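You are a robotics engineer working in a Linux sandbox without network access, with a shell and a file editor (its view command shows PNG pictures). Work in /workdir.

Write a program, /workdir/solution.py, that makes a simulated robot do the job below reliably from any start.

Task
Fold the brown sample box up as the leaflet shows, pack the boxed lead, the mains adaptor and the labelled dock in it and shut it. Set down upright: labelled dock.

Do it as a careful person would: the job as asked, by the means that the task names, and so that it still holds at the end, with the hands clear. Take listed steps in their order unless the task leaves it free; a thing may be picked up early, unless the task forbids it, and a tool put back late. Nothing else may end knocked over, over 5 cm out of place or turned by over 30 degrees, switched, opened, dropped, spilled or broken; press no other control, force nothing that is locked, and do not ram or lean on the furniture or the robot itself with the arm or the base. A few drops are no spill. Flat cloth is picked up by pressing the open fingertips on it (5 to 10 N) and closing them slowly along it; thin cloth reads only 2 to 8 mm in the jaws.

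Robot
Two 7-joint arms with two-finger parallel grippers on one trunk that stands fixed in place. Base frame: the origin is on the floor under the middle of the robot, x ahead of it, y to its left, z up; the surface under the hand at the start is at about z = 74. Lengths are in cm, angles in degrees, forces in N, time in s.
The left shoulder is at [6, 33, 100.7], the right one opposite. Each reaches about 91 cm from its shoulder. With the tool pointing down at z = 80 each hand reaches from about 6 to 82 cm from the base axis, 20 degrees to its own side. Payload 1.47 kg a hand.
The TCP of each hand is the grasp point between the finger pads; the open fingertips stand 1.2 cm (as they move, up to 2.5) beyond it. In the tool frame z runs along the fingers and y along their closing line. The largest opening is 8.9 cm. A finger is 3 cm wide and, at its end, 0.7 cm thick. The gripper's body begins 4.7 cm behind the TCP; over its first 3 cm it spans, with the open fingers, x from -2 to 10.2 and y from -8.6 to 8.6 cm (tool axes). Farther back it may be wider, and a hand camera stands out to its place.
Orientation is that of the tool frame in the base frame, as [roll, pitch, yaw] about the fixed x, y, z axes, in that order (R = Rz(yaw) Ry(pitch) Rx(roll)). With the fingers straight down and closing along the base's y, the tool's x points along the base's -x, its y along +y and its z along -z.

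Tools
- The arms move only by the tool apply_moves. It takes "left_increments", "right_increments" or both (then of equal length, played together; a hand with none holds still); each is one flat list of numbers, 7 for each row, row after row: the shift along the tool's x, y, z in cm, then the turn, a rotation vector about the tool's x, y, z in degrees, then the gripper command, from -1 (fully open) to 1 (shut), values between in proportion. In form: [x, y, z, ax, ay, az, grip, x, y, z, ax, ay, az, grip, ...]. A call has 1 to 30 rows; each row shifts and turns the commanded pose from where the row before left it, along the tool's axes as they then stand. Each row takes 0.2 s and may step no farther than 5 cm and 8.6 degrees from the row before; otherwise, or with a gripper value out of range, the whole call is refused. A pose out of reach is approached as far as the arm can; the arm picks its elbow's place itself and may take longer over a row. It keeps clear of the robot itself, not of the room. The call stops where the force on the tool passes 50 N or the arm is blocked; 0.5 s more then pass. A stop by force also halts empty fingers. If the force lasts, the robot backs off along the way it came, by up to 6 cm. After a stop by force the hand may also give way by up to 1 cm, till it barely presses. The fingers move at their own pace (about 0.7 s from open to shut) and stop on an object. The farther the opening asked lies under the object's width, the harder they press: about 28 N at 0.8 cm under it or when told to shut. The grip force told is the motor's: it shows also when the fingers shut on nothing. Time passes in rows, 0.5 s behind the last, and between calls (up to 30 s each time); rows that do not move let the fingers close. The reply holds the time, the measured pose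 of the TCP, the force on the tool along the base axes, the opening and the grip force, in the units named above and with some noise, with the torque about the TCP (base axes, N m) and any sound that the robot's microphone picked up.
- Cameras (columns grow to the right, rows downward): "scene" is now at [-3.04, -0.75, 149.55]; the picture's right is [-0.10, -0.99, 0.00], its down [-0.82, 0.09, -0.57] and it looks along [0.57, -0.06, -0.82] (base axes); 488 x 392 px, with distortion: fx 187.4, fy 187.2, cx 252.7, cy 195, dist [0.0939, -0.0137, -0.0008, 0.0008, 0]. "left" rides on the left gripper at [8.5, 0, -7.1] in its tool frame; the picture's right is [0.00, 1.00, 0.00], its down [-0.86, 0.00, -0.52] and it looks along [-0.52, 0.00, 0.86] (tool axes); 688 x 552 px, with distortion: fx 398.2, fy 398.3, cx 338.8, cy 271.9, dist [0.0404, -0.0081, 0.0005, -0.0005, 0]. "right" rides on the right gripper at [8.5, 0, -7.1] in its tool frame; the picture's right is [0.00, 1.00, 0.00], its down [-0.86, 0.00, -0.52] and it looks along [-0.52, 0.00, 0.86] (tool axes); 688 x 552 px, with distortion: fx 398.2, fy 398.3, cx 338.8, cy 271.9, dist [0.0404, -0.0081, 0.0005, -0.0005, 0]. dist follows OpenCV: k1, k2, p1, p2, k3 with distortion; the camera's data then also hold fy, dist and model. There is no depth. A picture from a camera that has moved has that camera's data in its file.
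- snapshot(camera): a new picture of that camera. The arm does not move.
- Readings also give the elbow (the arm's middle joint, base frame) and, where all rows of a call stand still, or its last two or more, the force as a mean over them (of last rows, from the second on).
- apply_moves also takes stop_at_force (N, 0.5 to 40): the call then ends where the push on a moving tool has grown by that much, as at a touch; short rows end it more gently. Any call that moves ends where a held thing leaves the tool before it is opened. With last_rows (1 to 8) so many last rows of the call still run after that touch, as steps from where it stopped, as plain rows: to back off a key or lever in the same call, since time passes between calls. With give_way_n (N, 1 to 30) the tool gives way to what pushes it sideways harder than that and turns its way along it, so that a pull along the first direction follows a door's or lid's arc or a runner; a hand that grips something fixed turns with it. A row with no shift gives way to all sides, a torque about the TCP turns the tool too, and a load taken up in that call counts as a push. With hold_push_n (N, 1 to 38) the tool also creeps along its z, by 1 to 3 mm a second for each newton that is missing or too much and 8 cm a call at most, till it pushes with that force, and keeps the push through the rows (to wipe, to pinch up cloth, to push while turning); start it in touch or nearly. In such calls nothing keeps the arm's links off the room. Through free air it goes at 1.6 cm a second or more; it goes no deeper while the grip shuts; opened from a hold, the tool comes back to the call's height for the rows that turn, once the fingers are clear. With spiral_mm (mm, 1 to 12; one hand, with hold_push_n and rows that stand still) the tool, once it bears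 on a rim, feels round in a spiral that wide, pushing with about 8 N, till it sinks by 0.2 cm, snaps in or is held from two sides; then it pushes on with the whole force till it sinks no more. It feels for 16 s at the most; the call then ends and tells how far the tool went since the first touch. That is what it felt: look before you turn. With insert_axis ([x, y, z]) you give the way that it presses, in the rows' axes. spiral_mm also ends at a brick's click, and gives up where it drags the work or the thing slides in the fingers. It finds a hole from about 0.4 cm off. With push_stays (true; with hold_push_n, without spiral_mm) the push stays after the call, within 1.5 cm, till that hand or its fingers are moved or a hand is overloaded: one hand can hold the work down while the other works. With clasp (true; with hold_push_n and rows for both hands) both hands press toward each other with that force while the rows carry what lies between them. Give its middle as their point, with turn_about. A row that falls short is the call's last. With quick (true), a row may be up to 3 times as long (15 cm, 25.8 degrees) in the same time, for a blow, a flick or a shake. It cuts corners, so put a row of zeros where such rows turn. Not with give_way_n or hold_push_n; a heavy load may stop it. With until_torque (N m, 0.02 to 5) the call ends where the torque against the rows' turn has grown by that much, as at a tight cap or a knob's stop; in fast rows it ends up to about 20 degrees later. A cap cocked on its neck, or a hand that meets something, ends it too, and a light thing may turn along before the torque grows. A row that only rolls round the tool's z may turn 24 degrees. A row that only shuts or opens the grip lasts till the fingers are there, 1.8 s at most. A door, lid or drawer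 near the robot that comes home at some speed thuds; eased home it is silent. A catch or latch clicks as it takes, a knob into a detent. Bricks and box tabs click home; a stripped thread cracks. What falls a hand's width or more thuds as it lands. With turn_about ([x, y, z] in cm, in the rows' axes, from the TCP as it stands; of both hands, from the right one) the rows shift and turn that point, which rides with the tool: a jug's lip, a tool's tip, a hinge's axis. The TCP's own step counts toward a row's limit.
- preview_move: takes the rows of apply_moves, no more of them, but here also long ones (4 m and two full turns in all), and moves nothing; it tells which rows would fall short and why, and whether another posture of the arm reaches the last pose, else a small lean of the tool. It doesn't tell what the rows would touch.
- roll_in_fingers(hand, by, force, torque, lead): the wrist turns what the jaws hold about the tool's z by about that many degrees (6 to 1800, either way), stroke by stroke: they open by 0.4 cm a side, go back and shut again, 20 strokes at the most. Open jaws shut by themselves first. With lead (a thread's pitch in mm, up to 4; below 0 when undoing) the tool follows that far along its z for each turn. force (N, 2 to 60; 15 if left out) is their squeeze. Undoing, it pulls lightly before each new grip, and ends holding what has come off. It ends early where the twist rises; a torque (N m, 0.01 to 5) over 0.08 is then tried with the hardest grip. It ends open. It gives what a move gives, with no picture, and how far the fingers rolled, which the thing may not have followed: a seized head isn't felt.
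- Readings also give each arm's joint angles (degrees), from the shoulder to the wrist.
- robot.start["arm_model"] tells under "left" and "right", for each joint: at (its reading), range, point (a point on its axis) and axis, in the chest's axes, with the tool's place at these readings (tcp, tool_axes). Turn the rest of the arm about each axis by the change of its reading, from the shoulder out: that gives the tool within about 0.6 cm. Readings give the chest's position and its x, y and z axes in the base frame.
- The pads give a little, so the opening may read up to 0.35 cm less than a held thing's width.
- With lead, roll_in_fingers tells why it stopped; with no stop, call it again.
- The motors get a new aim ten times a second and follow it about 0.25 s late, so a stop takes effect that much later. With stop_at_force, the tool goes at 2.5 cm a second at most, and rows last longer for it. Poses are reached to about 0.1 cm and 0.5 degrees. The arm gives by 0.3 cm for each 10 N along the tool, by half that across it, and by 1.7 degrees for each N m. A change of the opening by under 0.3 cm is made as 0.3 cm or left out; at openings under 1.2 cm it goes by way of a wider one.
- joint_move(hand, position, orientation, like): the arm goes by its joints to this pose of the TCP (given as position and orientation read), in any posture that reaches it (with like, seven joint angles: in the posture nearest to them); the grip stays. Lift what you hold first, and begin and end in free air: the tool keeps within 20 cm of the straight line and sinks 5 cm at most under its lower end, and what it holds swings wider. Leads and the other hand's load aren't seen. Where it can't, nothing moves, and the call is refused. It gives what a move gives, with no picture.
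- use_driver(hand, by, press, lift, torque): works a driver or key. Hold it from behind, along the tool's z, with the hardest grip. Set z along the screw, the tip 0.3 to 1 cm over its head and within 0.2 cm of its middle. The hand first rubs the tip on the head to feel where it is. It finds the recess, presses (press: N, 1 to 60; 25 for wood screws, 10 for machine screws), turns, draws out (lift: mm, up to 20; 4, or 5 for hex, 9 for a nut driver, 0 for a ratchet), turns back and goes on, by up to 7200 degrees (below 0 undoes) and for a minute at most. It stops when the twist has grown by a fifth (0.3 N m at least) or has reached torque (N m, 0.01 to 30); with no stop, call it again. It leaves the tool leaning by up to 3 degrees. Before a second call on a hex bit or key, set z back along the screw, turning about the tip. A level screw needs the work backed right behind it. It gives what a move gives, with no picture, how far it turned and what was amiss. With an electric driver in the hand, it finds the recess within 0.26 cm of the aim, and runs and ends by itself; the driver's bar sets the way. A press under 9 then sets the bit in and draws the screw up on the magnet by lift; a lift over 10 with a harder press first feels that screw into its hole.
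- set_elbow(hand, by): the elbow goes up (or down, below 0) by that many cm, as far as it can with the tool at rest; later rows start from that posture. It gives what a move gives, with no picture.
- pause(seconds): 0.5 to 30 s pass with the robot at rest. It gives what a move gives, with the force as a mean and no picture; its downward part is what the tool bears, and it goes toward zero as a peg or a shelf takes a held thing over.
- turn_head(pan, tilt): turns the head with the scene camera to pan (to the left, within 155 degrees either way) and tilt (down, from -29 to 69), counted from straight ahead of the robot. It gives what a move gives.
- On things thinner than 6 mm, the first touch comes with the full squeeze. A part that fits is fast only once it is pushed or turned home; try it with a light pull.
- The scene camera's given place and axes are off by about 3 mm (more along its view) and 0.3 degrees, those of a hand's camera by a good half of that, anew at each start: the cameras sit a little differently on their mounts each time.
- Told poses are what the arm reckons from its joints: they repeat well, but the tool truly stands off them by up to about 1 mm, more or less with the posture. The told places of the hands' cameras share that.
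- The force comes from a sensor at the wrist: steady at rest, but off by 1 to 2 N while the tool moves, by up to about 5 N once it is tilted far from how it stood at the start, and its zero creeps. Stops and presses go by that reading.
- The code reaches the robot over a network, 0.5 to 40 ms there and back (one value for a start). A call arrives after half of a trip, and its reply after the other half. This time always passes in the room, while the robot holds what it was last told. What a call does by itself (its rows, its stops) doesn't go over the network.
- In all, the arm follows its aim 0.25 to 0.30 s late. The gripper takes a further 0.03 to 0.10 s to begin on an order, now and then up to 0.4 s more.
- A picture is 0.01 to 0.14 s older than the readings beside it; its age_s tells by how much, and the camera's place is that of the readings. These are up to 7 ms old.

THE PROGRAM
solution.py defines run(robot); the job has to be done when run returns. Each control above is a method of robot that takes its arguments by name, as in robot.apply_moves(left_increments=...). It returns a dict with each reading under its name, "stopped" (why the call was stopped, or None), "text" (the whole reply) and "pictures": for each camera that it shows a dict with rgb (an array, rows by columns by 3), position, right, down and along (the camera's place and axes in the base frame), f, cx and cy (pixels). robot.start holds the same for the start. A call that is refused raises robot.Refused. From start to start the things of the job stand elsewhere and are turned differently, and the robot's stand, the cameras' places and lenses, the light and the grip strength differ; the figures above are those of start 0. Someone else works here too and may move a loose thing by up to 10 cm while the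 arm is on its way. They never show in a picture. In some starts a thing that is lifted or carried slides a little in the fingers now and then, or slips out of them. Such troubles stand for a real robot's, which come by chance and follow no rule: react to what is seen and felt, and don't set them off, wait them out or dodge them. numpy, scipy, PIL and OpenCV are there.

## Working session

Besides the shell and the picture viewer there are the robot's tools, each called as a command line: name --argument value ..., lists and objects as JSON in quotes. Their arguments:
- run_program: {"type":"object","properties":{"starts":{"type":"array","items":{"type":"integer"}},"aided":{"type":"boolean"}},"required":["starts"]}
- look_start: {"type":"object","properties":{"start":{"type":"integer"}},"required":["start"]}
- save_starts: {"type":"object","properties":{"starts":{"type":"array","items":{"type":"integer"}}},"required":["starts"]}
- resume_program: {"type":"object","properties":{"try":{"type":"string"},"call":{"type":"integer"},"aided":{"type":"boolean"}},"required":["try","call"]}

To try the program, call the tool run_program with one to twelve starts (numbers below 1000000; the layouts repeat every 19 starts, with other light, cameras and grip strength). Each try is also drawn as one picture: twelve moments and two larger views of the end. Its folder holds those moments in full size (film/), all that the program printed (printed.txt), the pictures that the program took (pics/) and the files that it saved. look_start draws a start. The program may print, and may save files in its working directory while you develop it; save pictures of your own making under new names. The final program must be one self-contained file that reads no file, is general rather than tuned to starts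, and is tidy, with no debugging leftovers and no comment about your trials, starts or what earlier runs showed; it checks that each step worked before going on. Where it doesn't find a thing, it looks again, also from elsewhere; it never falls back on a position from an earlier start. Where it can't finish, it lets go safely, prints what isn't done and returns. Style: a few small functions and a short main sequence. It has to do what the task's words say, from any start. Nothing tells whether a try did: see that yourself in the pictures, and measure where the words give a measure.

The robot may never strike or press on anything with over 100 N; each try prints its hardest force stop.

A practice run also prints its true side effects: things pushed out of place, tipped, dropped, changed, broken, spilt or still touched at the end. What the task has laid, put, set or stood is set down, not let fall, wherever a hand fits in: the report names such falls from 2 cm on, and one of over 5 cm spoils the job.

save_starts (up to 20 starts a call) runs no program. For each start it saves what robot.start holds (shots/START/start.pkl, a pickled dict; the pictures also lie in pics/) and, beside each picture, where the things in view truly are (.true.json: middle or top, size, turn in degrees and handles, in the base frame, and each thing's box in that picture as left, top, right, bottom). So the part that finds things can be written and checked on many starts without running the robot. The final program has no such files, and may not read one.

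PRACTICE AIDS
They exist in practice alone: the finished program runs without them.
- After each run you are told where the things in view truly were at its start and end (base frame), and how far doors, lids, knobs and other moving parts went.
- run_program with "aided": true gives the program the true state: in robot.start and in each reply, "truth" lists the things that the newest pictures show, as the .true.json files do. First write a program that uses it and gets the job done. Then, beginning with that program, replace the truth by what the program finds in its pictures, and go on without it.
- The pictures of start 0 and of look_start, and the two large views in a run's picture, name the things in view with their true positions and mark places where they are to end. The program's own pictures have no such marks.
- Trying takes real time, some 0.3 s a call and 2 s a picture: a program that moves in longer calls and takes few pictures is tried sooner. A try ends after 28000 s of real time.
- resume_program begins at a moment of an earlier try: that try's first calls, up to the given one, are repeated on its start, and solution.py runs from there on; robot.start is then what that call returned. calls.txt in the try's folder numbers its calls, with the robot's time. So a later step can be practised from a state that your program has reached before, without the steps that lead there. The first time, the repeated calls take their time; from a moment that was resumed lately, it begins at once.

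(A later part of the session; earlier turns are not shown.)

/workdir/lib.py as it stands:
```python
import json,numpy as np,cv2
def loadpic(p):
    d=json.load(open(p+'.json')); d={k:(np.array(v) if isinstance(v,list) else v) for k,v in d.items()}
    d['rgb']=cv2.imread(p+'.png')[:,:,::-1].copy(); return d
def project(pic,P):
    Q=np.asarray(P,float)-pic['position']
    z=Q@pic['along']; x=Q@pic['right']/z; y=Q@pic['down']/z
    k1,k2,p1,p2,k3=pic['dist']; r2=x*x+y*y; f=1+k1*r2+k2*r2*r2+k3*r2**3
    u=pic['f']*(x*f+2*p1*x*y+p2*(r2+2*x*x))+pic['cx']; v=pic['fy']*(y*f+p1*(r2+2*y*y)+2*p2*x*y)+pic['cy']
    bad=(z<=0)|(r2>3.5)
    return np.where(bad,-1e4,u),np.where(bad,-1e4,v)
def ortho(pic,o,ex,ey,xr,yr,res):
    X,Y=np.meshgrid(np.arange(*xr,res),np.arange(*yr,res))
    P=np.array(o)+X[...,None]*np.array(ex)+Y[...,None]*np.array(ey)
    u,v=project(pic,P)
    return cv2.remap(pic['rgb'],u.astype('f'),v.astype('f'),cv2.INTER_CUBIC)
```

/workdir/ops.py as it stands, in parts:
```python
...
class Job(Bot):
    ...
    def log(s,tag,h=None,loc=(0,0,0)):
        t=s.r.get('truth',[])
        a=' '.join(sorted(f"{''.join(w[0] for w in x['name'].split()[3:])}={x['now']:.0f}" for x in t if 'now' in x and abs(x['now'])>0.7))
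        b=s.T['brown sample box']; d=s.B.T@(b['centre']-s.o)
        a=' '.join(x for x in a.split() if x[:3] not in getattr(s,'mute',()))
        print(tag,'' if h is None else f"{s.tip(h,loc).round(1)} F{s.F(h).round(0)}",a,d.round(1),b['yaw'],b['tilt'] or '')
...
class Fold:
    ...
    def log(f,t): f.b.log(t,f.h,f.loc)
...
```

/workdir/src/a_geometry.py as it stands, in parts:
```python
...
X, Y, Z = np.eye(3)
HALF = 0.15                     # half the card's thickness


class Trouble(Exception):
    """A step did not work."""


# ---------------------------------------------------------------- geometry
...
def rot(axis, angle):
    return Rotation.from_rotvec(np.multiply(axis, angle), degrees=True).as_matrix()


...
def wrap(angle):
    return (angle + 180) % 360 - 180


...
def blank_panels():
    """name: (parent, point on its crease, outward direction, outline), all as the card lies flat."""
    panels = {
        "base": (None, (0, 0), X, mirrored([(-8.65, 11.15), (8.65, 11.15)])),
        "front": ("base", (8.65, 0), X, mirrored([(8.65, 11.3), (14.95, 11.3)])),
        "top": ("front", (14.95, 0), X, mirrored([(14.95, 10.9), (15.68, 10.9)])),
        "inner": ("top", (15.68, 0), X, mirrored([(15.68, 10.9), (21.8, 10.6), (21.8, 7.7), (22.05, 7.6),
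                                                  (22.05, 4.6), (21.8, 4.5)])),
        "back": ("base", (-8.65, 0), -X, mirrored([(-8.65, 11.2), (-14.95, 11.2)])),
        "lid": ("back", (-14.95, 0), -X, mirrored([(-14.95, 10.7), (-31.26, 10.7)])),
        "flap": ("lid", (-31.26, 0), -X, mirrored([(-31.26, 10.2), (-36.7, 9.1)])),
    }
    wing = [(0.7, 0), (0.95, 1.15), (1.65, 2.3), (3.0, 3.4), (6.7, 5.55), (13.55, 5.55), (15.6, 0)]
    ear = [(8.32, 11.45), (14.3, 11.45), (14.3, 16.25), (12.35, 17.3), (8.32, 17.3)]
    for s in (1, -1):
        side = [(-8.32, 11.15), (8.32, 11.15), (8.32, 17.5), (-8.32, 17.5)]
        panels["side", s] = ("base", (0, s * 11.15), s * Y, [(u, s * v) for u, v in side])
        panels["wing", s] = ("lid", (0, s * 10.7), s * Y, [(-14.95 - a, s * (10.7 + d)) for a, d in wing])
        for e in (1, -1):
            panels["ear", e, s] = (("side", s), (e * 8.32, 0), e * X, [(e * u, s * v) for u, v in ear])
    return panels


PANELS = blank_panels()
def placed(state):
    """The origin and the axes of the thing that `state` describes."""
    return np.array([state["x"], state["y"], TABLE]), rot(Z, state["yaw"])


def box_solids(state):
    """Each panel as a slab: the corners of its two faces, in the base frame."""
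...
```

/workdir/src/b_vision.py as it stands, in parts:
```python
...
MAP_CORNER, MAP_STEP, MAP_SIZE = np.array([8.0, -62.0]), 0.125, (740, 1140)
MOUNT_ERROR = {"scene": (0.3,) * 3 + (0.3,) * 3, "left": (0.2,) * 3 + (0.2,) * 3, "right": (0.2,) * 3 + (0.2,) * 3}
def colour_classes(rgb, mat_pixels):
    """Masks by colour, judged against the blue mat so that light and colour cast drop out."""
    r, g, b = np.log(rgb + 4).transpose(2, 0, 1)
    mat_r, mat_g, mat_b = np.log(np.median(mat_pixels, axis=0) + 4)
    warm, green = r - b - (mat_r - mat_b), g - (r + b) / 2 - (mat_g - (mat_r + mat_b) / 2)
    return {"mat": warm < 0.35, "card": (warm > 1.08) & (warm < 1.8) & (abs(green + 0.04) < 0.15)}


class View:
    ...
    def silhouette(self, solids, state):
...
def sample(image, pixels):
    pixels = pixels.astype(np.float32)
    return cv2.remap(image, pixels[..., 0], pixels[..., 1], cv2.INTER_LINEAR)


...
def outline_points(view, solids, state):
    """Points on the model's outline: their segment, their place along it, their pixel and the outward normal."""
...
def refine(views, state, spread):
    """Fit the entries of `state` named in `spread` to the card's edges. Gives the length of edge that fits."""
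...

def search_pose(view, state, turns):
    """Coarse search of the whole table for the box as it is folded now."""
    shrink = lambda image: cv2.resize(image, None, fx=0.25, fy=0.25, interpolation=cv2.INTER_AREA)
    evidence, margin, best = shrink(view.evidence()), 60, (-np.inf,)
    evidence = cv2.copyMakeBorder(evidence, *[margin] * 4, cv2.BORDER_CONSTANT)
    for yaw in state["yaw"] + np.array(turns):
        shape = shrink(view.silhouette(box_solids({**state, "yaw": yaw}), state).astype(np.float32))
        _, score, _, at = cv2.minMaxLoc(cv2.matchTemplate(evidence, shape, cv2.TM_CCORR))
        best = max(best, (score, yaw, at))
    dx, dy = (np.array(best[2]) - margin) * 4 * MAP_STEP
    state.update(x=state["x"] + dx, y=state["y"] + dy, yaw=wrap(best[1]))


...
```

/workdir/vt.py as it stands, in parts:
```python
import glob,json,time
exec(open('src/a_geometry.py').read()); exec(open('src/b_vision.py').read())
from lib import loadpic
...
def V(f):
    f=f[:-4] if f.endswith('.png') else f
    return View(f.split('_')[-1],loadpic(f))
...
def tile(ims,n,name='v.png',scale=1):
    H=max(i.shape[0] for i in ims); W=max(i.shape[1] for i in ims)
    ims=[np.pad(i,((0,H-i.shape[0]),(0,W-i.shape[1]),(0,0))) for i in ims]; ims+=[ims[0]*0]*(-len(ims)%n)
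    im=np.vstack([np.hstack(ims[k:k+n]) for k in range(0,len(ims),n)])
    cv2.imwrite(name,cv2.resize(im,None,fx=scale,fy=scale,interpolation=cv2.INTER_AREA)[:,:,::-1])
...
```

View /workdir/v.png

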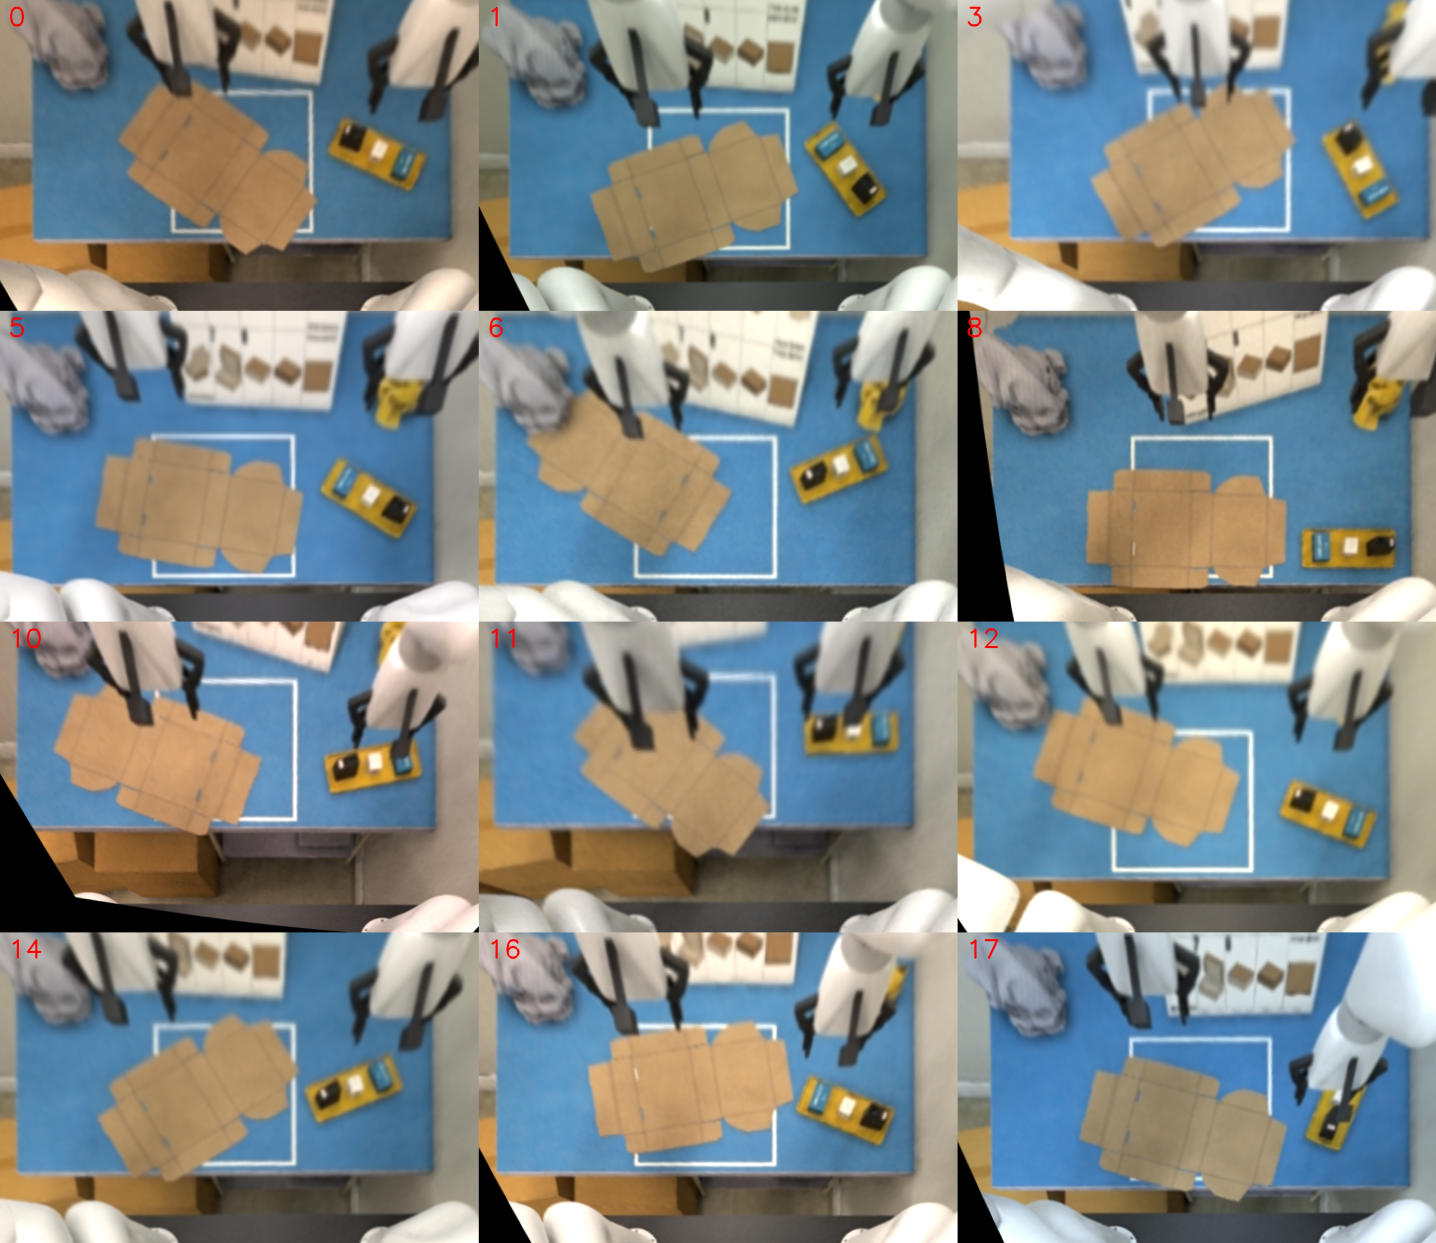

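```bash
cd /workdir && cut -c1-140 runs/037_start5/printed.txt | head -50; echo; cut -c1-140 runs/039_start5/printed.txt | head -12; python3 - <<'E'
import json,pickle
T={t['name']:t for t in json.load(open(f'shots/0/pics/000_scene.true.json'))['things']}
for k in('yellow tray','boxed lead','mains adaptor','labelled dock'): print(T[k])
s=pickle.load(open('shots/0/start.pkl','rb')); print(list(s)); print(s['arm_model']['right']['axis'][6], s['arm_model']['left']['axis'][6])
for i in range(19):
    s=pickle.load(open(f'shots/{i}/start.pkl','rb')); print(i,s['left_joint angles'][6],s['right_joint angles'][6],s['left_joint angles'][2],s['right_joint angles'][2],s['left_position'],s['right_position'],s['head pan, tilt'])
E
ls runs/040_start5 runs/040_start5/pics; tail -5 runs/040_start5/calls.txt | cut -c1-200
```

```text
held [-18.   -0.1   0.4] F[ 4.  7. 21.] bw=4 lf=58 llw=80 [0.  0.  0.8] 180.0 4
60 [-25.1 -14.    3.3] F[-0. -0. -0.] bw=4 lf=58 llw=80 [0.  0.  0.8] 180.0 4
top [-25.1  -6.2   2.3] F[-0. -0.  2.] bw=4 lf=58 llw=155 [0.  0.  0.8] 180.0 4
off [-25.2 -12.7  11. ] F[-0.  0. -1.] bw=4 lf=58 llw=92 [0.  0.  0.8] 180.0 4
  in [-25.1  16.3   0. ] F[-1. 11.  4.] bw=4 lf=58 llw=92 [0.  0.  0.8] 180.0 4
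rolled [-25.1  16.1   0.2] F[ 1.  7. -1.] bw=4 lf=58 llw=92 rlw=5 [ 0.  -0.1  0.8] 180.0 4
yawed [-25.2  16.1   0.3] F[ 0.  7. -1.] bw=4 lf=58 llw=92 rlw=6 [-0.1 -0.1  0.8] -180.0 4
lifted [-25.3  15.9   1.5] F[ 0.  8. -2.] bw=4 lf=58 llw=92 rlw=18 [-0.1 -0.1  0.8] -180.0 4
lifted [-25.2  14.8   3.4] F[-1.  7.  1.] bw=4 lf=58 llw=92 rlw=42 [-0.1 -0.1  0.8] -180.0 4
lifted [-25.2  13.6   4.4] F[-2.  6.  3.] bw=4 lf=58 llw=92 rlw=58 [-0.1 -0.1  0.8] -180.0 4
rest [-25.1  17.3   4.5] F[-0. -0.  0.] bw=4 lf=58 llw=92 rlw=26 [-0.1 -0.1  0.8] -180.0 4
60 [-25.2  14.3   3.3] F[-0.  5.  1.] bw=4 lf=58 llw=92 rlw=60 [0.  0.  0.8] -180.0 4
top [-25.2   6.1   2.2] F[-1.  1.  3.] bw=4 lf=58 llw=92 rlw=156 [0.  0.  0.8] -180.0 4
off [-25.2  12.7  11. ] F[0. 0. 0.] bw=4 lf=58 llw=92 rlw=92 [0.  0.  0.8] -180.0 4
grip  bw=4 l=-1 lf=58 rlw=92 [0.  0.  0.2] -180.0 
forked [-32.5   0.1   3.9] F[-1. -0. -0.] l=-1 lf=59 llw=92 rlw=92 [0.  0.  0.2] 180.0 
   !! ['right hand out of reach, approached as far as the arm can: row 21 (row 21: the arm is stretched; short by 1.1 cm and 2.0 degrees)']
Traceback (most recent call last):
  File "solution.py", line 344, in run
    lift_lid(b)
    ~~~~~~~~^^^
  File "solution.py", line 322, in lift_lid
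    b.mv(h,*[flap_pose(b,x,a,0,2.8) for x in np.linspace(e,70,12)],step=2,settle=2); b.log('up',h)
    ~~~~^^^^^^^^^^^^^^^^^^^^^^^^^^^^^^^^^^^^^^^^^^^^^^^^^^^^^^^^^^^^^^^^^^^^^^^^^^^
  File "solution.py", line 112, in mv
    def mv(s,h,*way,**k): return s.go(**{h:list(way)},**k)
                                 ~~~~^^^^^^^^^^^^^^^^^^^^^
  File "solution.py", line 50, in go
    if any('out of reach' in l for l in odd): raise RuntimeError('short')
                                              ^^^^^^^^^^^^^^^^^^^^^^^^^^^
RuntimeError: short

start  bw=4 lf=58 rlw=92 wt=75 [0.  0.  0.8] -180.0 4
flap top [-27.7  -0.    1. ] F[-2.  1.  3.] bw=4 lf=169 rlw=92 wt=75 [0.  0.  0.8] -180.0 4
pressed [-27.7  -0.1   0.8] F[-2.  1.  5.] bw=4 lf=172 rlw=92 wt=75 [0.  0.  0.8] -180.0 4
held [-27.7  -0.1   0.8] F[-2.  2.  6.] bw=4 lf=172 rlw=92 wt=75 [0.  0.  0.8] -180.0 4
off [-38.7   0.1  13.6] F[-0.  0. -0.] bw=4 lf=103 rlw=92 wt=75 [0.  0.  0.8] -180.0 4
grip  bw=4 l=-1 lf=103 rlw=92 wt=75 [0.  0.  0.2] 180.0 
pitch 20 [ 6.5 -0.   8. ] F[-1. -0. -0.] bw=20 lf=103 llw=92 wt=75 [-0.7  0.1  3.1] 180.0 20
pitch 40 [ 2.8 -0.  12.8] F[-1.  1.  1.] bw=38 l=1 lf=103 llw=92 wt=75 [-2.3 -0.   5.8] 180.0 39
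pitch 75 [-6.6  0.1 17.2] F[-1.  2.  4.] bw=74 lf=102 llw=92 rlw=91 wt=75 [-6.8  0.1  8.5] 180.0 74
down [8.2 0.  2.4] F[-1. -0.  0.] bw=19 l=-1 lf=102 llw=92 wt=75 [-0.2  0.2  0.2] 179.0 
stop [ 8.9 -0.   5.3] F[-0. -1. -1.] bw=19 l=-1 lf=102 llw=92 wt=73 [0.  0.  0.1] 179.0 
under [-29.7   0.1   1.8] F[-1. -0. -0.] bw=19 l=-1 lf=102 llw=92 rlw=91 wt=73 [0.  0.  0.1] 179.0 
{'name': 'yellow tray', 'centre': [53.5, -31.8, 74.6], 'size': [11.0, 27.0, 1.2], 'yaw': 155.0, 'tilt': 0, 'foot_top_z': [74.0, 75.2], 'box': [273, 169, 331, 199]}
{'name': 'boxed lead', 'centre': [50.1, -39.2, 75.4], 'size': [7.8, 4.6, 2.0], 'yaw': 157.0, 'tilt': 0, 'foot_top_z': [74.4, 76.4], 'box': [312, 178, 325, 195]}
{'name': 'mains adaptor', 'centre': [53.5, -31.8, 75.7], 'size': [4.6, 3.8, 2.6], 'yaw': 152.0, 'tilt': 0, 'foot_top_z': [74.4, 77.0], 'box': [297, 177, 307, 187]}
{'name': 'labelled dock', 'centre': [57.1, -24.1, 76.8], 'size': [4.4, 6.6, 4.8], 'yaw': 159.0, 'tilt': 0, 'foot_top_z': [74.4, 79.2], 'box': [278, 171, 292, 184]}
['stopped', 'text', 't', 'left_position', 'left_orientation', 'left_force', 'left_torque', 'left_opening', 'left_finger_force', 'left_joint angles', 'left_elbow', 'right_position', 'right_orientation', 'right_force', 'right_torque', 'right_opening', 'right_finger_force', 'right_joint angles', 'right_elbow', 'chest position', 'chest axes', 'head pan, tilt', 'pictures', 'arm_model']
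[0.0011, 0.0018, -1.0] [-0.0031, -0.0005, 1.0]
0 -150.2 -151.6 -11.8 -27.4 [44.6, 12.32, 104.31] [39.78, -23.58, 105.33] [-6.0, 55.1]
1 -138.4 -153.1 -22.6 -45.2 [36.98, 12.85, 107.11] [44.95, -23.15, 98.2] [-1.4, 58.8]
2 -152.4 -147.3 -13.5 -34.3 [43.6, 15.5, 102.13] [41.51, -20.49, 105.35] [3.3, 55.6]
3 -144.6 -147.5 5.9 -32.9 [46.07, 4.78, 100.42] [37.37, -27.32, 108.2] [-2.4, 56.3]
4 -142.4 151.9 10.9 65.4 [46.23, 2.85, 107.9] [49.36, -37.79, 107.64] [-2.6, 57.1]
5 -150.5 -161.7 -50.6 -2.3 [46.28, 20.8, 102.81] [40.66, -22.07, 106.28] [-0.2, 58.8]
6 -154.8 -159.1 -13.9 -47.9 [42.29, 18.82, 101.2] [48.64, -22.14, 99.4] [7.0, 57.0]
7 -154.4 -155.7 -16.0 -12.4 [42.07, 19.3, 105.98] [41.88, -19.68, 107.37] [2.7, 52.7]
8 -147.8 -157.0 3.8 -20.4 [45.61, 8.04, 99.23] [38.36, -26.09, 107.85] [-14.5, 65.6]
9 -138.3 -141.4 -45.4 -11.2 [40.22, 22.89, 104.12] [37.72, -10.52, 107.41] [9.9, 59.2]
10 -148.6 -159.9 -30.8 -22.8 [42.83, 17.55, 106.09] [44.52, -23.0, 98.0] [-6.1, 42.8]
11 -137.7 -149.3 -24.5 -26.8 [36.41, 14.26, 107.89] [43.71, -15.23, 103.6] [4.2, 51.2]
12 -126.8 -155.2 -75.9 -12.3 [49.76, 19.34, 98.2] [42.26, -18.83, 101.68] [-2.5, 54.8]
13 -158.7 155.3 7.5 53.0 [50.5, 15.75, 98.04] [43.39, -31.15, 101.8] [2.1, 57.5]
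14 -149.7 -158.6 -44.9 -7.3 [44.6, 22.14, 105.03] [41.35, -20.91, 104.08] [3.1, 56.4]
15 -148.0 -149.3 -32.9 -27.7 [42.27, 18.84, 105.29] [43.39, -16.07, 105.89] [0.9, 54.2]
16 -143.4 -150.2 -43.0 -26.5 [42.96, 17.26, 105.33] [43.21, -16.47, 99.45] [-3.8, 54.0]
17 -150.5 -145.7 -12.0 -15.5 [44.63, 12.54, 103.82] [33.93, -19.59, 97.94] [-5.2, 58.2]
18 -165.7 -153.3 8.8 -17.4 [53.34, 21.31, 98.09] [42.25, -18.62, 107.58] [3.2, 56.8]
runs/040_start5:
calls.txt
film
film.png
pics
printed.txt
solution.py

runs/040_start5/pics:
271_scene.json
271_scene.png
277_scene.json
277_scene.png
292_scene.json
292_scene.png
301_scene.json
301_scene.png
310_scene.json
310_scene.png
312_scene.json
312_scene.png
314_scene.json
314_scene.png
316_scene.json
316_scene.png
325_scene.json
325_scene.png
326_left.json
326_left.png
267 695.1 s apply_moves
268 697.4 s apply_moves
269 699.4 s apply_moves
270 699.4 s snapshot
271 699.4 s snapshot
```

```bash
cd /workdir
cat > t5.py <<'E'
exec(open('vt.py').read())
from lib import project
ims=[]; import collections
S=collections.defaultdict(list)
for i in range(19):
  for cam in('right','scene'):
    p=loadpic(f'shots/{i}/pics/000_{cam}'); T={t['name']:t for t in json.load(open(f'shots/{i}/pics/000_{cam}.true.json'))['things']}
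    rgb=cv2.GaussianBlur(p['rgb'].astype('f'),(0,0),0.7); blue=rgb[rgb[...,2]>1.5*rgb[...,0]+6]; m=np.log(np.median(blue,0)+4)
    for k in('boxed lead','mains adaptor','labelled dock'):
        if k not in T: continue
        t=T[k]; R=rot(Z,t['yaw']); g=np.array([(a,b,0.5) for a in np.linspace(-.4,.4,7) for b in np.linspace(-.4,.4,7)])*t['size']
        u,v=project(p,t['centre']+g@R.T)
        if u.min()<0 or v.min()<0 or u.max()>rgb.shape[1]-1 or v.max()>rgb.shape[0]-1: continue
        c=np.log(rgb[v.astype(int),u.astype(int)]+4)-m
        S[k,cam].append(np.median(np.c_[c[:,0]-c[:,2],c[:,1]-(c[:,0]+c[:,2])/2,c.mean(1),c[:,2]],0))
    if cam=='right' and 'mains adaptor' in T and len(ims)<8:
        u,v=project(p,T['mains adaptor']['centre'])
        if 120<u<570 and 100<v<450: ims.append(p['rgb'][max(0,int(v)-130):int(v)+130,max(0,int(u)-150):int(u)+150])
for k,v in S.items(): print(k,len(v),np.percentile(v,[10,50,90],axis=0).T.round(2).tolist())
tile(ims,4,scale=1.2)
print({tuple(t['foot_top_z']) for i in range(19) for t in json.load(open(f'shots/{i}/pics/000_scene.true.json'))['things'] if t['name'] in('yellow tray','labelled dock')})
E
python3 t5.py
```

```text
('boxed lead', 'right') 18 [[-0.1, -0.02, 0.09], [0.02, 0.06, 0.09], [-0.23, -0.11, 0.0], [-0.22, -0.11, -0.03]]
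('mains adaptor', 'right') 18 [[0.83, 0.84, 0.86], [-0.09, -0.09, -0.08], [0.65, 0.72, 0.77], [0.26, 0.32, 0.38]]
('labelled dock', 'right') 16 [[0.84, 0.86, 0.93], [-0.09, -0.08, -0.07], [-1.03, -0.76, -0.58], [-1.49, -1.25, -1.03]]
('boxed lead', 'scene') 19 [[0.13, 0.22, 0.36], [-0.01, 0.02, 0.03], [-0.18, -0.1, 0.0], [-0.25, -0.17, -0.09]]
('mains adaptor', 'scene') 19 [[0.86, 0.89, 0.91], [-0.09, -0.08, -0.07], [0.48, 0.62, 0.67], [0.05, 0.2, 0.25]]
('labelled dock', 'scene') 19 [[0.92, 1.11, 1.35], [-0.08, -0.02, 0.04], [-0.94, -0.76, -0.3], [-1.52, -1.34, -1.05]]
{(74.4, 79.2), (74.0, 75.2)}
```

View /workdir/v.png

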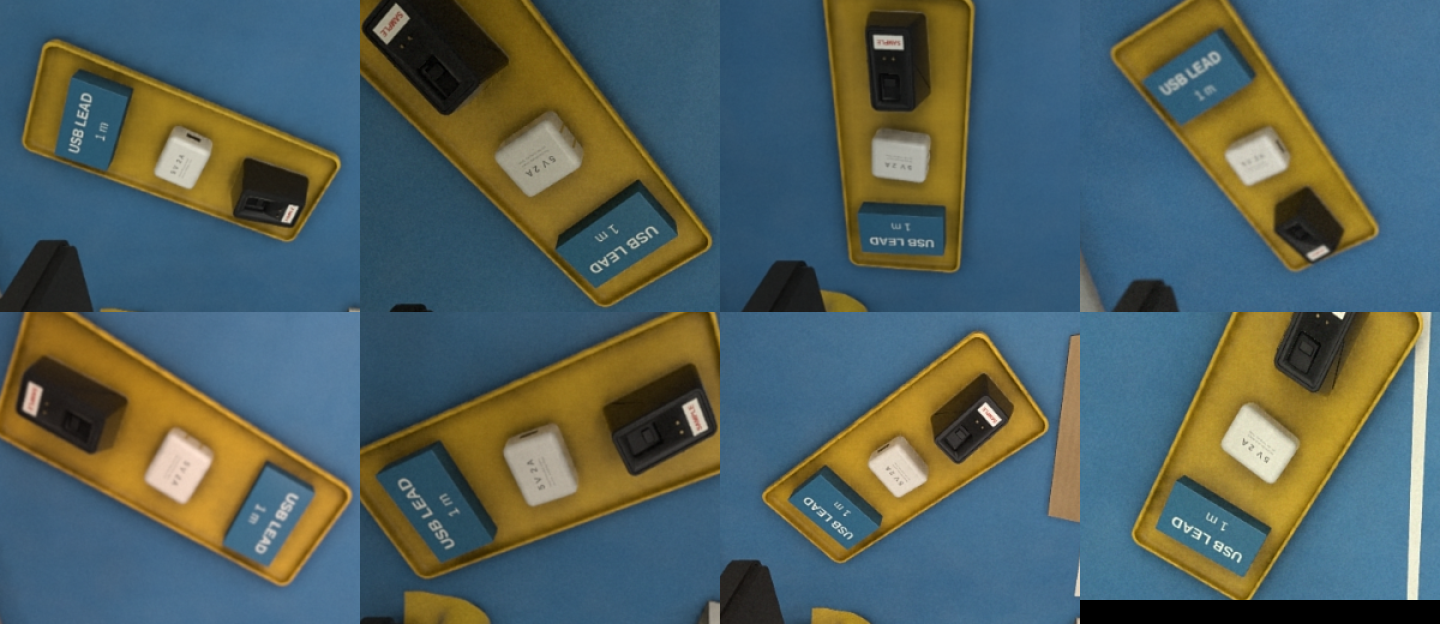

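```bash
cd /workdir && cat > t6.py <<'E'
exec(open('vt.py').read())
from lib import project
ims=[]
for i in (0,2,5,7,9,13,15,16):
  for cam in('right','scene'):
    p=loadpic(f'shots/{i}/pics/000_{cam}'); T={t['name']:t for t in json.load(open(f'shots/{i}/pics/000_{cam}.true.json'))['things']}
    v=V(f'shots/{i}/pics/000_{cam}'); rgb=cv2.GaussianBlur(v.rgb,(0,0),1.5)
    blue=rgb[rgb[...,2]>1.5*rgb[...,0]+6]; c=np.log(rgb+4)-np.log(np.median(blue,0)+4)
    gb=c[...,1]-c[...,2]; warm=c[...,0]-c[...,2]
    f=gb-0.33*warm
    im=np.dstack([np.clip(128+f*1000,0,255)]*3).astype(np.uint8); im[warm>0.6]//=3
    x,y=((np.array(T['boxed lead']['centre'][:2])-MAP_CORNER)/MAP_STEP).astype(int)
    ims.append(im[max(0,y-130):y+130,max(0,x-150):x+150])
tile(ims,4,scale=1)
E
python3 t6.py
```

```text
(no output)
```

View /workdir/v.png

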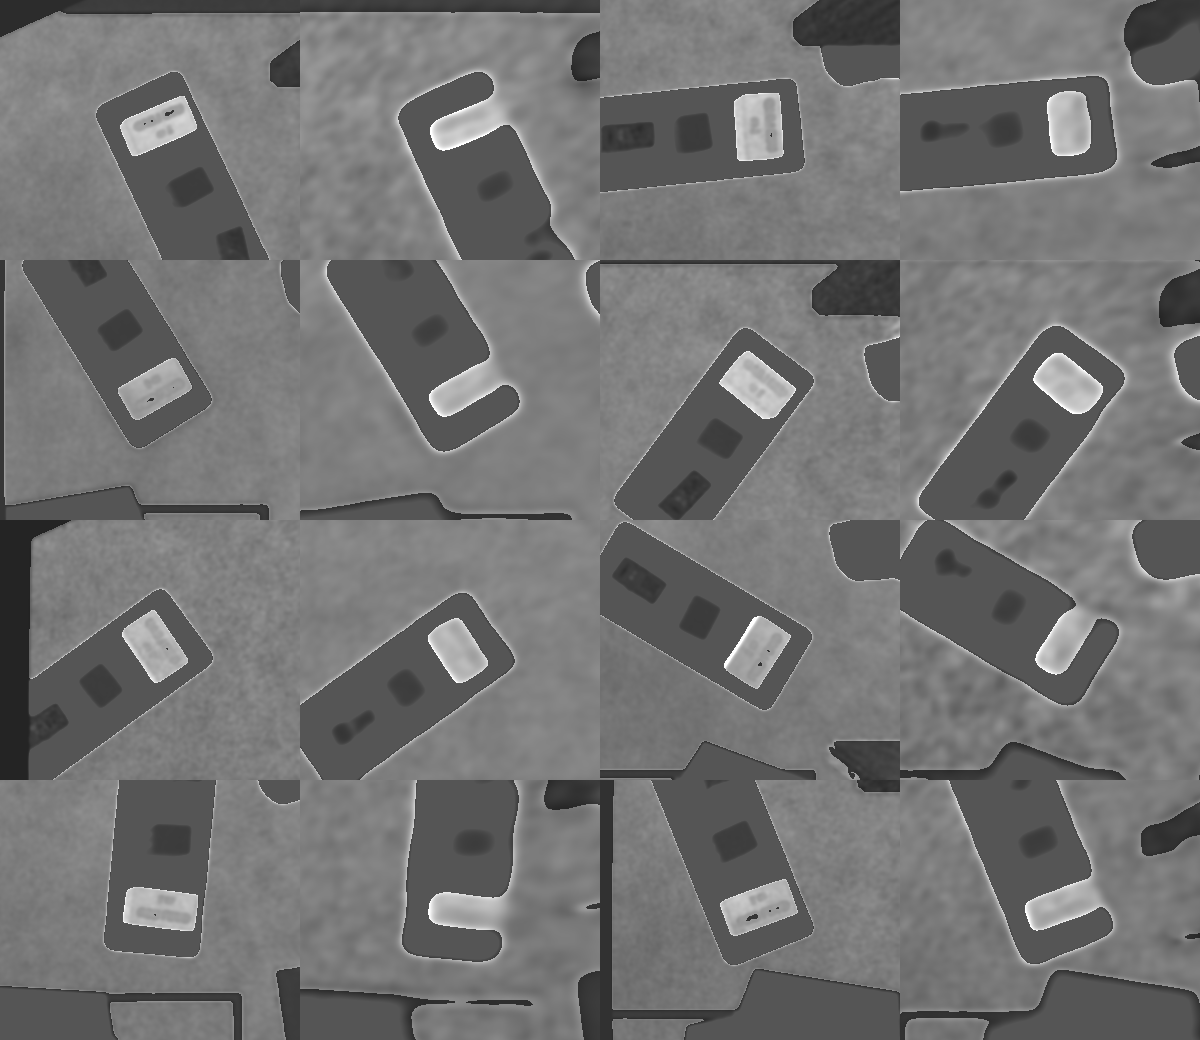

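```bash
cd /workdir && python3 - <<'E'
import re
a=open('src/a_geometry.py').read()
a=a.replace('"base": (None, (0, 0), X,','"base": (None, (-8.65, 0), X,')
a+='''

def item_solids(state):
    """An item as one block, from the length and width of its foot and top and its height."""
    origin, axes = placed(state)
    foot, top, height = state["size"]
    corners = np.array([(1, 1), (1, -1), (-1, -1), (-1, 1)]) / 2
    faces = [np.c_[corners * foot, [FLOOR] * 4], np.c_[corners * top, [FLOOR + height] * 4]]
    return [origin + np.array(faces) @ axes.T]
'''
a=a.replace('''HALF = 0.15                     # half the card's thickness
''','''HALF = 0.15                     # half the card's thickness
FLOOR = 0.35                    # height of the floors of the tray and of the box
# name: (colour, (foot, top, height), place in the box as u and the distance beyond its middle)
ITEMS = {"boxed lead": ("teal", ((7.8, 4.6), (7.8, 4.6), 2.0), (0.0, 3.9)),
         "mains adaptor": ("white", ((4.4, 3.7), (4.4, 3.7), 2.6), (3.5, -4.0)),
         "labelled dock": ("black", ((6.6, 4.4), (6.2, 3.4), 4.8), (-3.2, -4.0))}
''')
open('src/a_geometry.py','w').write(a)
b=open('src/b_vision.py').read()
b=b.replace('''    return {"mat": warm < 0.35, "card": (warm > 1.08) & (warm < 1.8) & (abs(green + 0.04) < 0.15)}
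''','''    bright = (r + g + b - mat_r - mat_g - mat_b) / 3
    return {"mat": warm < 0.35,
            "card": (warm > 1.08) & (warm < 1.8) & (abs(green + 0.04) < 0.15),
            "yellow": (warm > 1.9) & (green > 0.25),
            "teal": (warm < 0.7) & (cv2.GaussianBlur(green + 0.17 * warm, (0, 0), 1.5) > 0.04),
            "white": (abs(warm - 0.87) < 0.22) & (bright > 0.1),
            "black": (warm > 0.45) & (warm < 1.5) & (bright < -0.4)}
''')
i=b.index('def search_pose'); 
b=b[:i]+'''def search_pose(view, evidence, model, state, turns, scale=0.25):
    """Search the whole table for the model's silhouette. Gives the share of it that the evidence bears out."""
    shrink = lambda image: cv2.resize(image, None, fx=scale, fy=scale, interpolation=cv2.INTER_AREA)
    margin, best = 40, (-np.inf,)
    evidence = cv2.copyMakeBorder(shrink(evidence), *[margin] * 4, cv2.BORDER_CONSTANT)
    for yaw in state["yaw"] + np.array(turns):
        shape = view.silhouette(model({**state, "yaw": yaw}), state)
        halo = cv2.dilate(shape, np.ones((11, 11), np.uint8))
        left, top, width, height = cv2.boundingRect(halo)
        if min(width, height) < 12:
            return 0
        template = shrink((2 * shape.astype(np.float32) - halo)[top:top + height, left:left + width])
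        _, score, _, at = cv2.minMaxLoc(cv2.matchTemplate(evidence, template, cv2.TM_CCORR))
        shift = ((np.array(at) - margin) / scale - (left, top)) * MAP_STEP
        best = max(best, (score / scale ** 2 / shape.sum(), yaw, *shift))
    state.update(x=state["x"] + best[2], y=state["y"] + best[3], yaw=wrap(best[1]))
    return best[0]


def fit_box(views, state, shapes, free=()):
    """Take the best of `shapes` (sets of crease angles; the first where the outline tells nothing) and refine it."""
    evidence = [view.evidence() for view in views]

    def score(shape):
        solids = box_solids({**state, **shape})
        return sum(e[v.silhouette(solids, state) > 0].sum() for v, e in zip(views, evidence)) + 150 * (shape is shapes[0])
    state.update(max(shapes, key=score))
    spread = {"x": 2, "y": 2, "yaw": 5, **{name: 6 for name in PANELS if state[name]}, **dict(free)}
    fitted, missing = refine(views, state, spread), 0
    for view in views:
        _, _, pixel, normal = outline_points(view, box_solids(state), state)
        if len(pixel):
            missing += 0.8 * sample(view.mask["mat"], (pixel - 6 * normal)[None]).sum()
    return fitted > 30 and missing < 0.12 * fitted


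def fit_item(view, state):
    evidence = view.mask[state["colour"]]
    search_pose(view, evidence, item_solids, state, range(0, 180, 15))
    search_pose(view, evidence, item_solids, state, range(0, 180, 9))
    return search_pose(view, evidence, item_solids, state, range(-6, 7, 2), scale=1)


def table_marks(view):
    """The x of the table's near edge, the tray's middle and the y of its left end."""
    mat_rows = np.flatnonzero(view.mask["mat"].mean(0) > 0.25)
    if not len(mat_rows):
        raise Trouble("the table is not in view")
    yellow = view.mask["yellow"][:, mat_rows[0]:mat_rows[0] + int(44 / MAP_STEP)].astype(np.uint8)
    count, _, boxes, middles = cv2.connectedComponentsWithStats(cv2.morphologyEx(yellow, cv2.MORPH_CLOSE, np.ones((17, 17))))
    if count < 2 or boxes[1:, 4].max() * MAP_STEP ** 2 < 80:
        raise Trouble("the tray is not in view")
    tray = 1 + np.argmax(boxes[1:, 4])
    edge = MAP_CORNER[0] + mat_rows[0] * MAP_STEP
    return edge, middles[tray] * MAP_STEP + (edge, MAP_CORNER[1]), MAP_CORNER[1] + (boxes[tray, 1] + boxes[tray, 3]) * MAP_STEP


def new_state():
    state = dict.fromkeys([*PANELS, *((camera, i) for camera in MOUNT_ERROR for i in range(6))], 0.0)
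    return {**state, "x": 50.0, "y": 22.0, "yaw": 0.0}
'''
open('src/b_vision.py','w').write(b)
E
cat > t7.py <<'E'
exec(open('vt.py').read())
for i in range(19):
    t0=time.time(); v=V(f'shots/{i}/pics/000_scene'); st=new_state()
    sc=search_pose(v,v.evidence(),box_solids,st,range(0,360,5)); search_pose(v,v.evidence(),box_solids,st,range(-6,7,2))
    ok=fit_box([v],st,[{}]); t1=time.time()
    T={t['name']:t for t in json.load(open(f'shots/{i}/pics/000_scene.true.json'))['things']}; B=T['brown sample box']
    try: m=table_marks(v); m=np.r_[m[0],m[1],m[2]].round(0)
    except Trouble as e: m=e
    s=f"{i} {ok} {sc:.2f} {np.array([st['x']-B['centre'][0],st['y']-B['centre'][1],wrap(st['yaw']-B['yaw']+90)]).round(1)} {m} "
    v=V(f'shots/{i}/pics/000_right')
    for k,(c,size,_) in ITEMS.items():
        it={**new_state(),'x':48,'y':-28,'colour':c,'size':size}; sc=fit_item(v,it); t=T[k]
        s+=f"|{sc:.2f} {np.array([it['x']-t['centre'][0],it['y']-t['centre'][1],(it['yaw']-t['yaw']-90*(c=='black')+90)%180-90]).round(1)}"
    print(s,'%.1f %.1f'%(t1-t0,time.time()-t1))
E
python3 t7.py
```

```text
0 True 0.95 [0.2 0.5 0.1] [ 30.  54. -29. -18.] |0.82 [-0.1  0.2 -2. ]|0.82 [0.2 0.1 2. ]|0.78 [ 11.5 -22.4 -66. ] 0.7 0.5
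1 True 0.96 [0.1 1.  0.4] [ 25.  46. -30. -22.] |0.55 [-0.3  0.2  3. ]|0.76 [-0.2 -0.2  3. ]|0.81 [ 34.7 -11.   50. ] 0.5 0.5
2 True 0.96 [0.4 0.3 0. ] [ 25.  49. -30. -24.] |0.74 [-0.1  0.1 -5. ]|0.83 [ 0.  -0.1 -4. ]|0.79 [ 25.2 -14.2   4. ] 0.5 0.5
3 True 0.92 [ 0.4 -0.2  0.2] the tray is not in view |0.75 [-0.1 -0.1 -1. ]|0.80 [ 0.2 -0.3  9. ]|0.79 [ 12.1  31.8 -45. ] 0.4 0.5
4 True 0.96 [ 0.4  0.4 -0.2] [ 20.  40. -30. -20.] |0.88 [ 0. -0. -1.]|0.94 [ 0.1 -0.1 -1. ]|0.87 [ 44.5  13.7 -38. ] 0.5 0.4
5 True 0.95 [0.1 0.6 0.5] [ 20.  42. -31. -22.] |0.43 [-0.1 -0.2 -2. ]|0.88 [-0.3  0.   0. ]|0.79 [ 29.8  -8.7 -57. ] 0.5 0.6
6 True 0.90 [-0.  -0.1 -0.5] the tray is not in view |0.81 [-0.3  0.1 -1. ]|0.79 [-0. -0.  7.]|0.79 [41.6 23.2 55. ] 0.5 0.5
7 True 0.95 [0.3 0.2 0.6] the tray is not in view |0.87 [-0.1 -0.2  6. ]|0.73 [  0.   -0.4 -10. ]|0.79 [ 20.8 -24.7  52. ] 0.6 0.5
8 True 0.95 [-0.  -0.3  0.5] [ 20.  29. -37. -22.] |0.34 [ 1.7 -0.2 -2. ]|0.72 [ 65.7  34.5 -84. ]|0.79 [ 53.9 -11.2  -4. ] 0.5 0.5
9 True 0.90 [-0.5  0.5  0.6] [ 19.  32. -17.  -8.] |0.77 [-0.1  0.   2. ]|0.76 [55.9 61.5 37. ]|0.78 [ 38.5 -19.8  44. ] 0.5 0.5
10 True 0.93 [ 0.2  0.3 -0.6] [ 40.  55. -27. -17.] |0.74 [ 0. -0.  2.]|0.72 [  0.8 -22.4 -13. ]|0.79 [ 14.  -21.4 -15. ] 0.5 0.5
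11 True 0.82 [0.8 0.2 0.7] the tray is not in view |0.63 [ -0.1  -0.3 -10. ]|0.73 [ 23.7 -28.5   2. ]|0.79 [  6.2 -15.3  83. ] 0.5 0.5
12 True 0.91 [-0.   0.5  0.1] the tray is not in view |0.89 [-0.2  0.2  2. ]|0.80 [-0.2 -0.1  4. ]|0.78 [ 22.1 -16.7 -67. ] 0.5 0.5
13 True 0.94 [ 0.1 -0.2  0.3] the tray is not in view |0.40 [-0.4 -0.3 -1. ]|0.79 [-0.4 -0.2 -2. ]|0.80 [ 51.  30. -40.] 0.5 0.5
14 True 0.92 [-0.   0.4  0.4] the tray is not in view |0.80 [ 0.1 -0.   1. ]|0.75 [ 0.4 -0.  -6. ]|0.78 [ 18.9 -26.2  67. ] 0.5 0.5
15 True 0.92 [-0.2  0.3 -0.3] the tray is not in view |0.71 [-0.1 -0.1 -1. ]|0.81 [ 16.4  17.7 -90. ]|0.79 [ 9.2 -4.  80. ] 0.5 0.5
16 True 0.95 [0.  0.  0.2] [ 29.  45. -30. -22.] |0.71 [ 0.  -0.1  2. ]|0.77 [ 40.1  17.3 -65. ]|0.79 [25.6 -2.4 18. ] 0.5 0.5
17 True 0.96 [ 0.7 -0.   0.4] the tray is not in view |0.41 [ 2.  1. 88.]|0.84 [ 21.7 -23.2 -65. ]|0.84 [ 18.8  -9.8 -72. ] 0.5 0.5
18 True 0.95 [ 0.3  0.2 -0.6] [ 20.  46. -24. -15.] |0.80 [ 0.   0.1 -1. ]|0.79 [0.1 0.  0. ]|0.79 [ 30.2 -20.4  34. ] 0.5 0.5
```

```bash
cd /workdir && cat > t8.py <<'E'
exec(open('vt.py').read())
from lib import project
ims=[]
for i in (0,3,5,6,7,8,13,15):
  for cam in('right','scene'):
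    p=loadpic(f'shots/{i}/pics/000_{cam}'); T={t['name']:t for t in json.load(open(f'shots/{i}/pics/000_right.true.json'))['things']}
    v=V(f'shots/{i}/pics/000_{cam}')
    im=np.zeros(v.rgb.shape,np.uint8)+90
    for k,c in dict(mat=(40,80,160),card=(170,120,70),yellow=(230,200,0),teal=(0,255,200),white=(255,255,255),black=(0,0,0)).items(): im[v.mask[k]>0]=c
    x,y=((np.array(T['mains adaptor']['centre'][:2])-MAP_CORNER)/MAP_STEP).astype(int)
    ims.append(im[max(0,y-130):y+130,max(0,x-150):x+150])
    w=v.rgb[y-60:y+60,x-60:x+60].reshape(-1,3); blue=v.rgb[v.mask['mat']>0]; c=np.log(w+4)-np.log(np.median(blue,0)+4); c=c[c[:,0]-c[:,2]>1.8]
    if len(c): print(i,cam,np.percentile(c[:,0]-c[:,2],[10,50,90]),np.percentile(c[:,1]-(c[:,0]+c[:,2])/2,[10,50,90]))
tile(ims,4,scale=1)
E
python3 t8.py
```

```text
0 right [1.96 2.2  2.31] [0.27 0.37 0.42]
0 scene [1.88 2.14 2.35] [0.24 0.35 0.45]
3 right [2.   2.2  2.34] [0.28 0.37 0.44]
3 scene [1.86 2.04 2.22] [0.24 0.32 0.4 ]
5 right [1.91 2.08 2.29] [0.25 0.33 0.42]
5 scene [1.88 2.12 2.3 ] [0.24 0.34 0.41]
6 right [1.89 2.13 2.36] [0.23 0.34 0.45]
6 scene [1.84 2.1  2.28] [0.23 0.34 0.42]
7 right [1.94 2.09 2.26] [0.27 0.35 0.42]
7 scene [1.87 2.04 2.22] [0.25 0.33 0.41]
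8 right [2.02 2.18 2.31] [0.29 0.36 0.42]
8 scene [1.92 2.21 2.35] [0.26 0.38 0.44]
13 right [1.81 1.87 2.46] [0.2  0.23 0.48]
13 scene [1.84 2.01 2.23] [0.23 0.29 0.39]
15 right [2.07 2.28 2.46] [0.33 0.42 0.49]
15 scene [1.87 2.07 2.26] [0.24 0.33 0.41]
```

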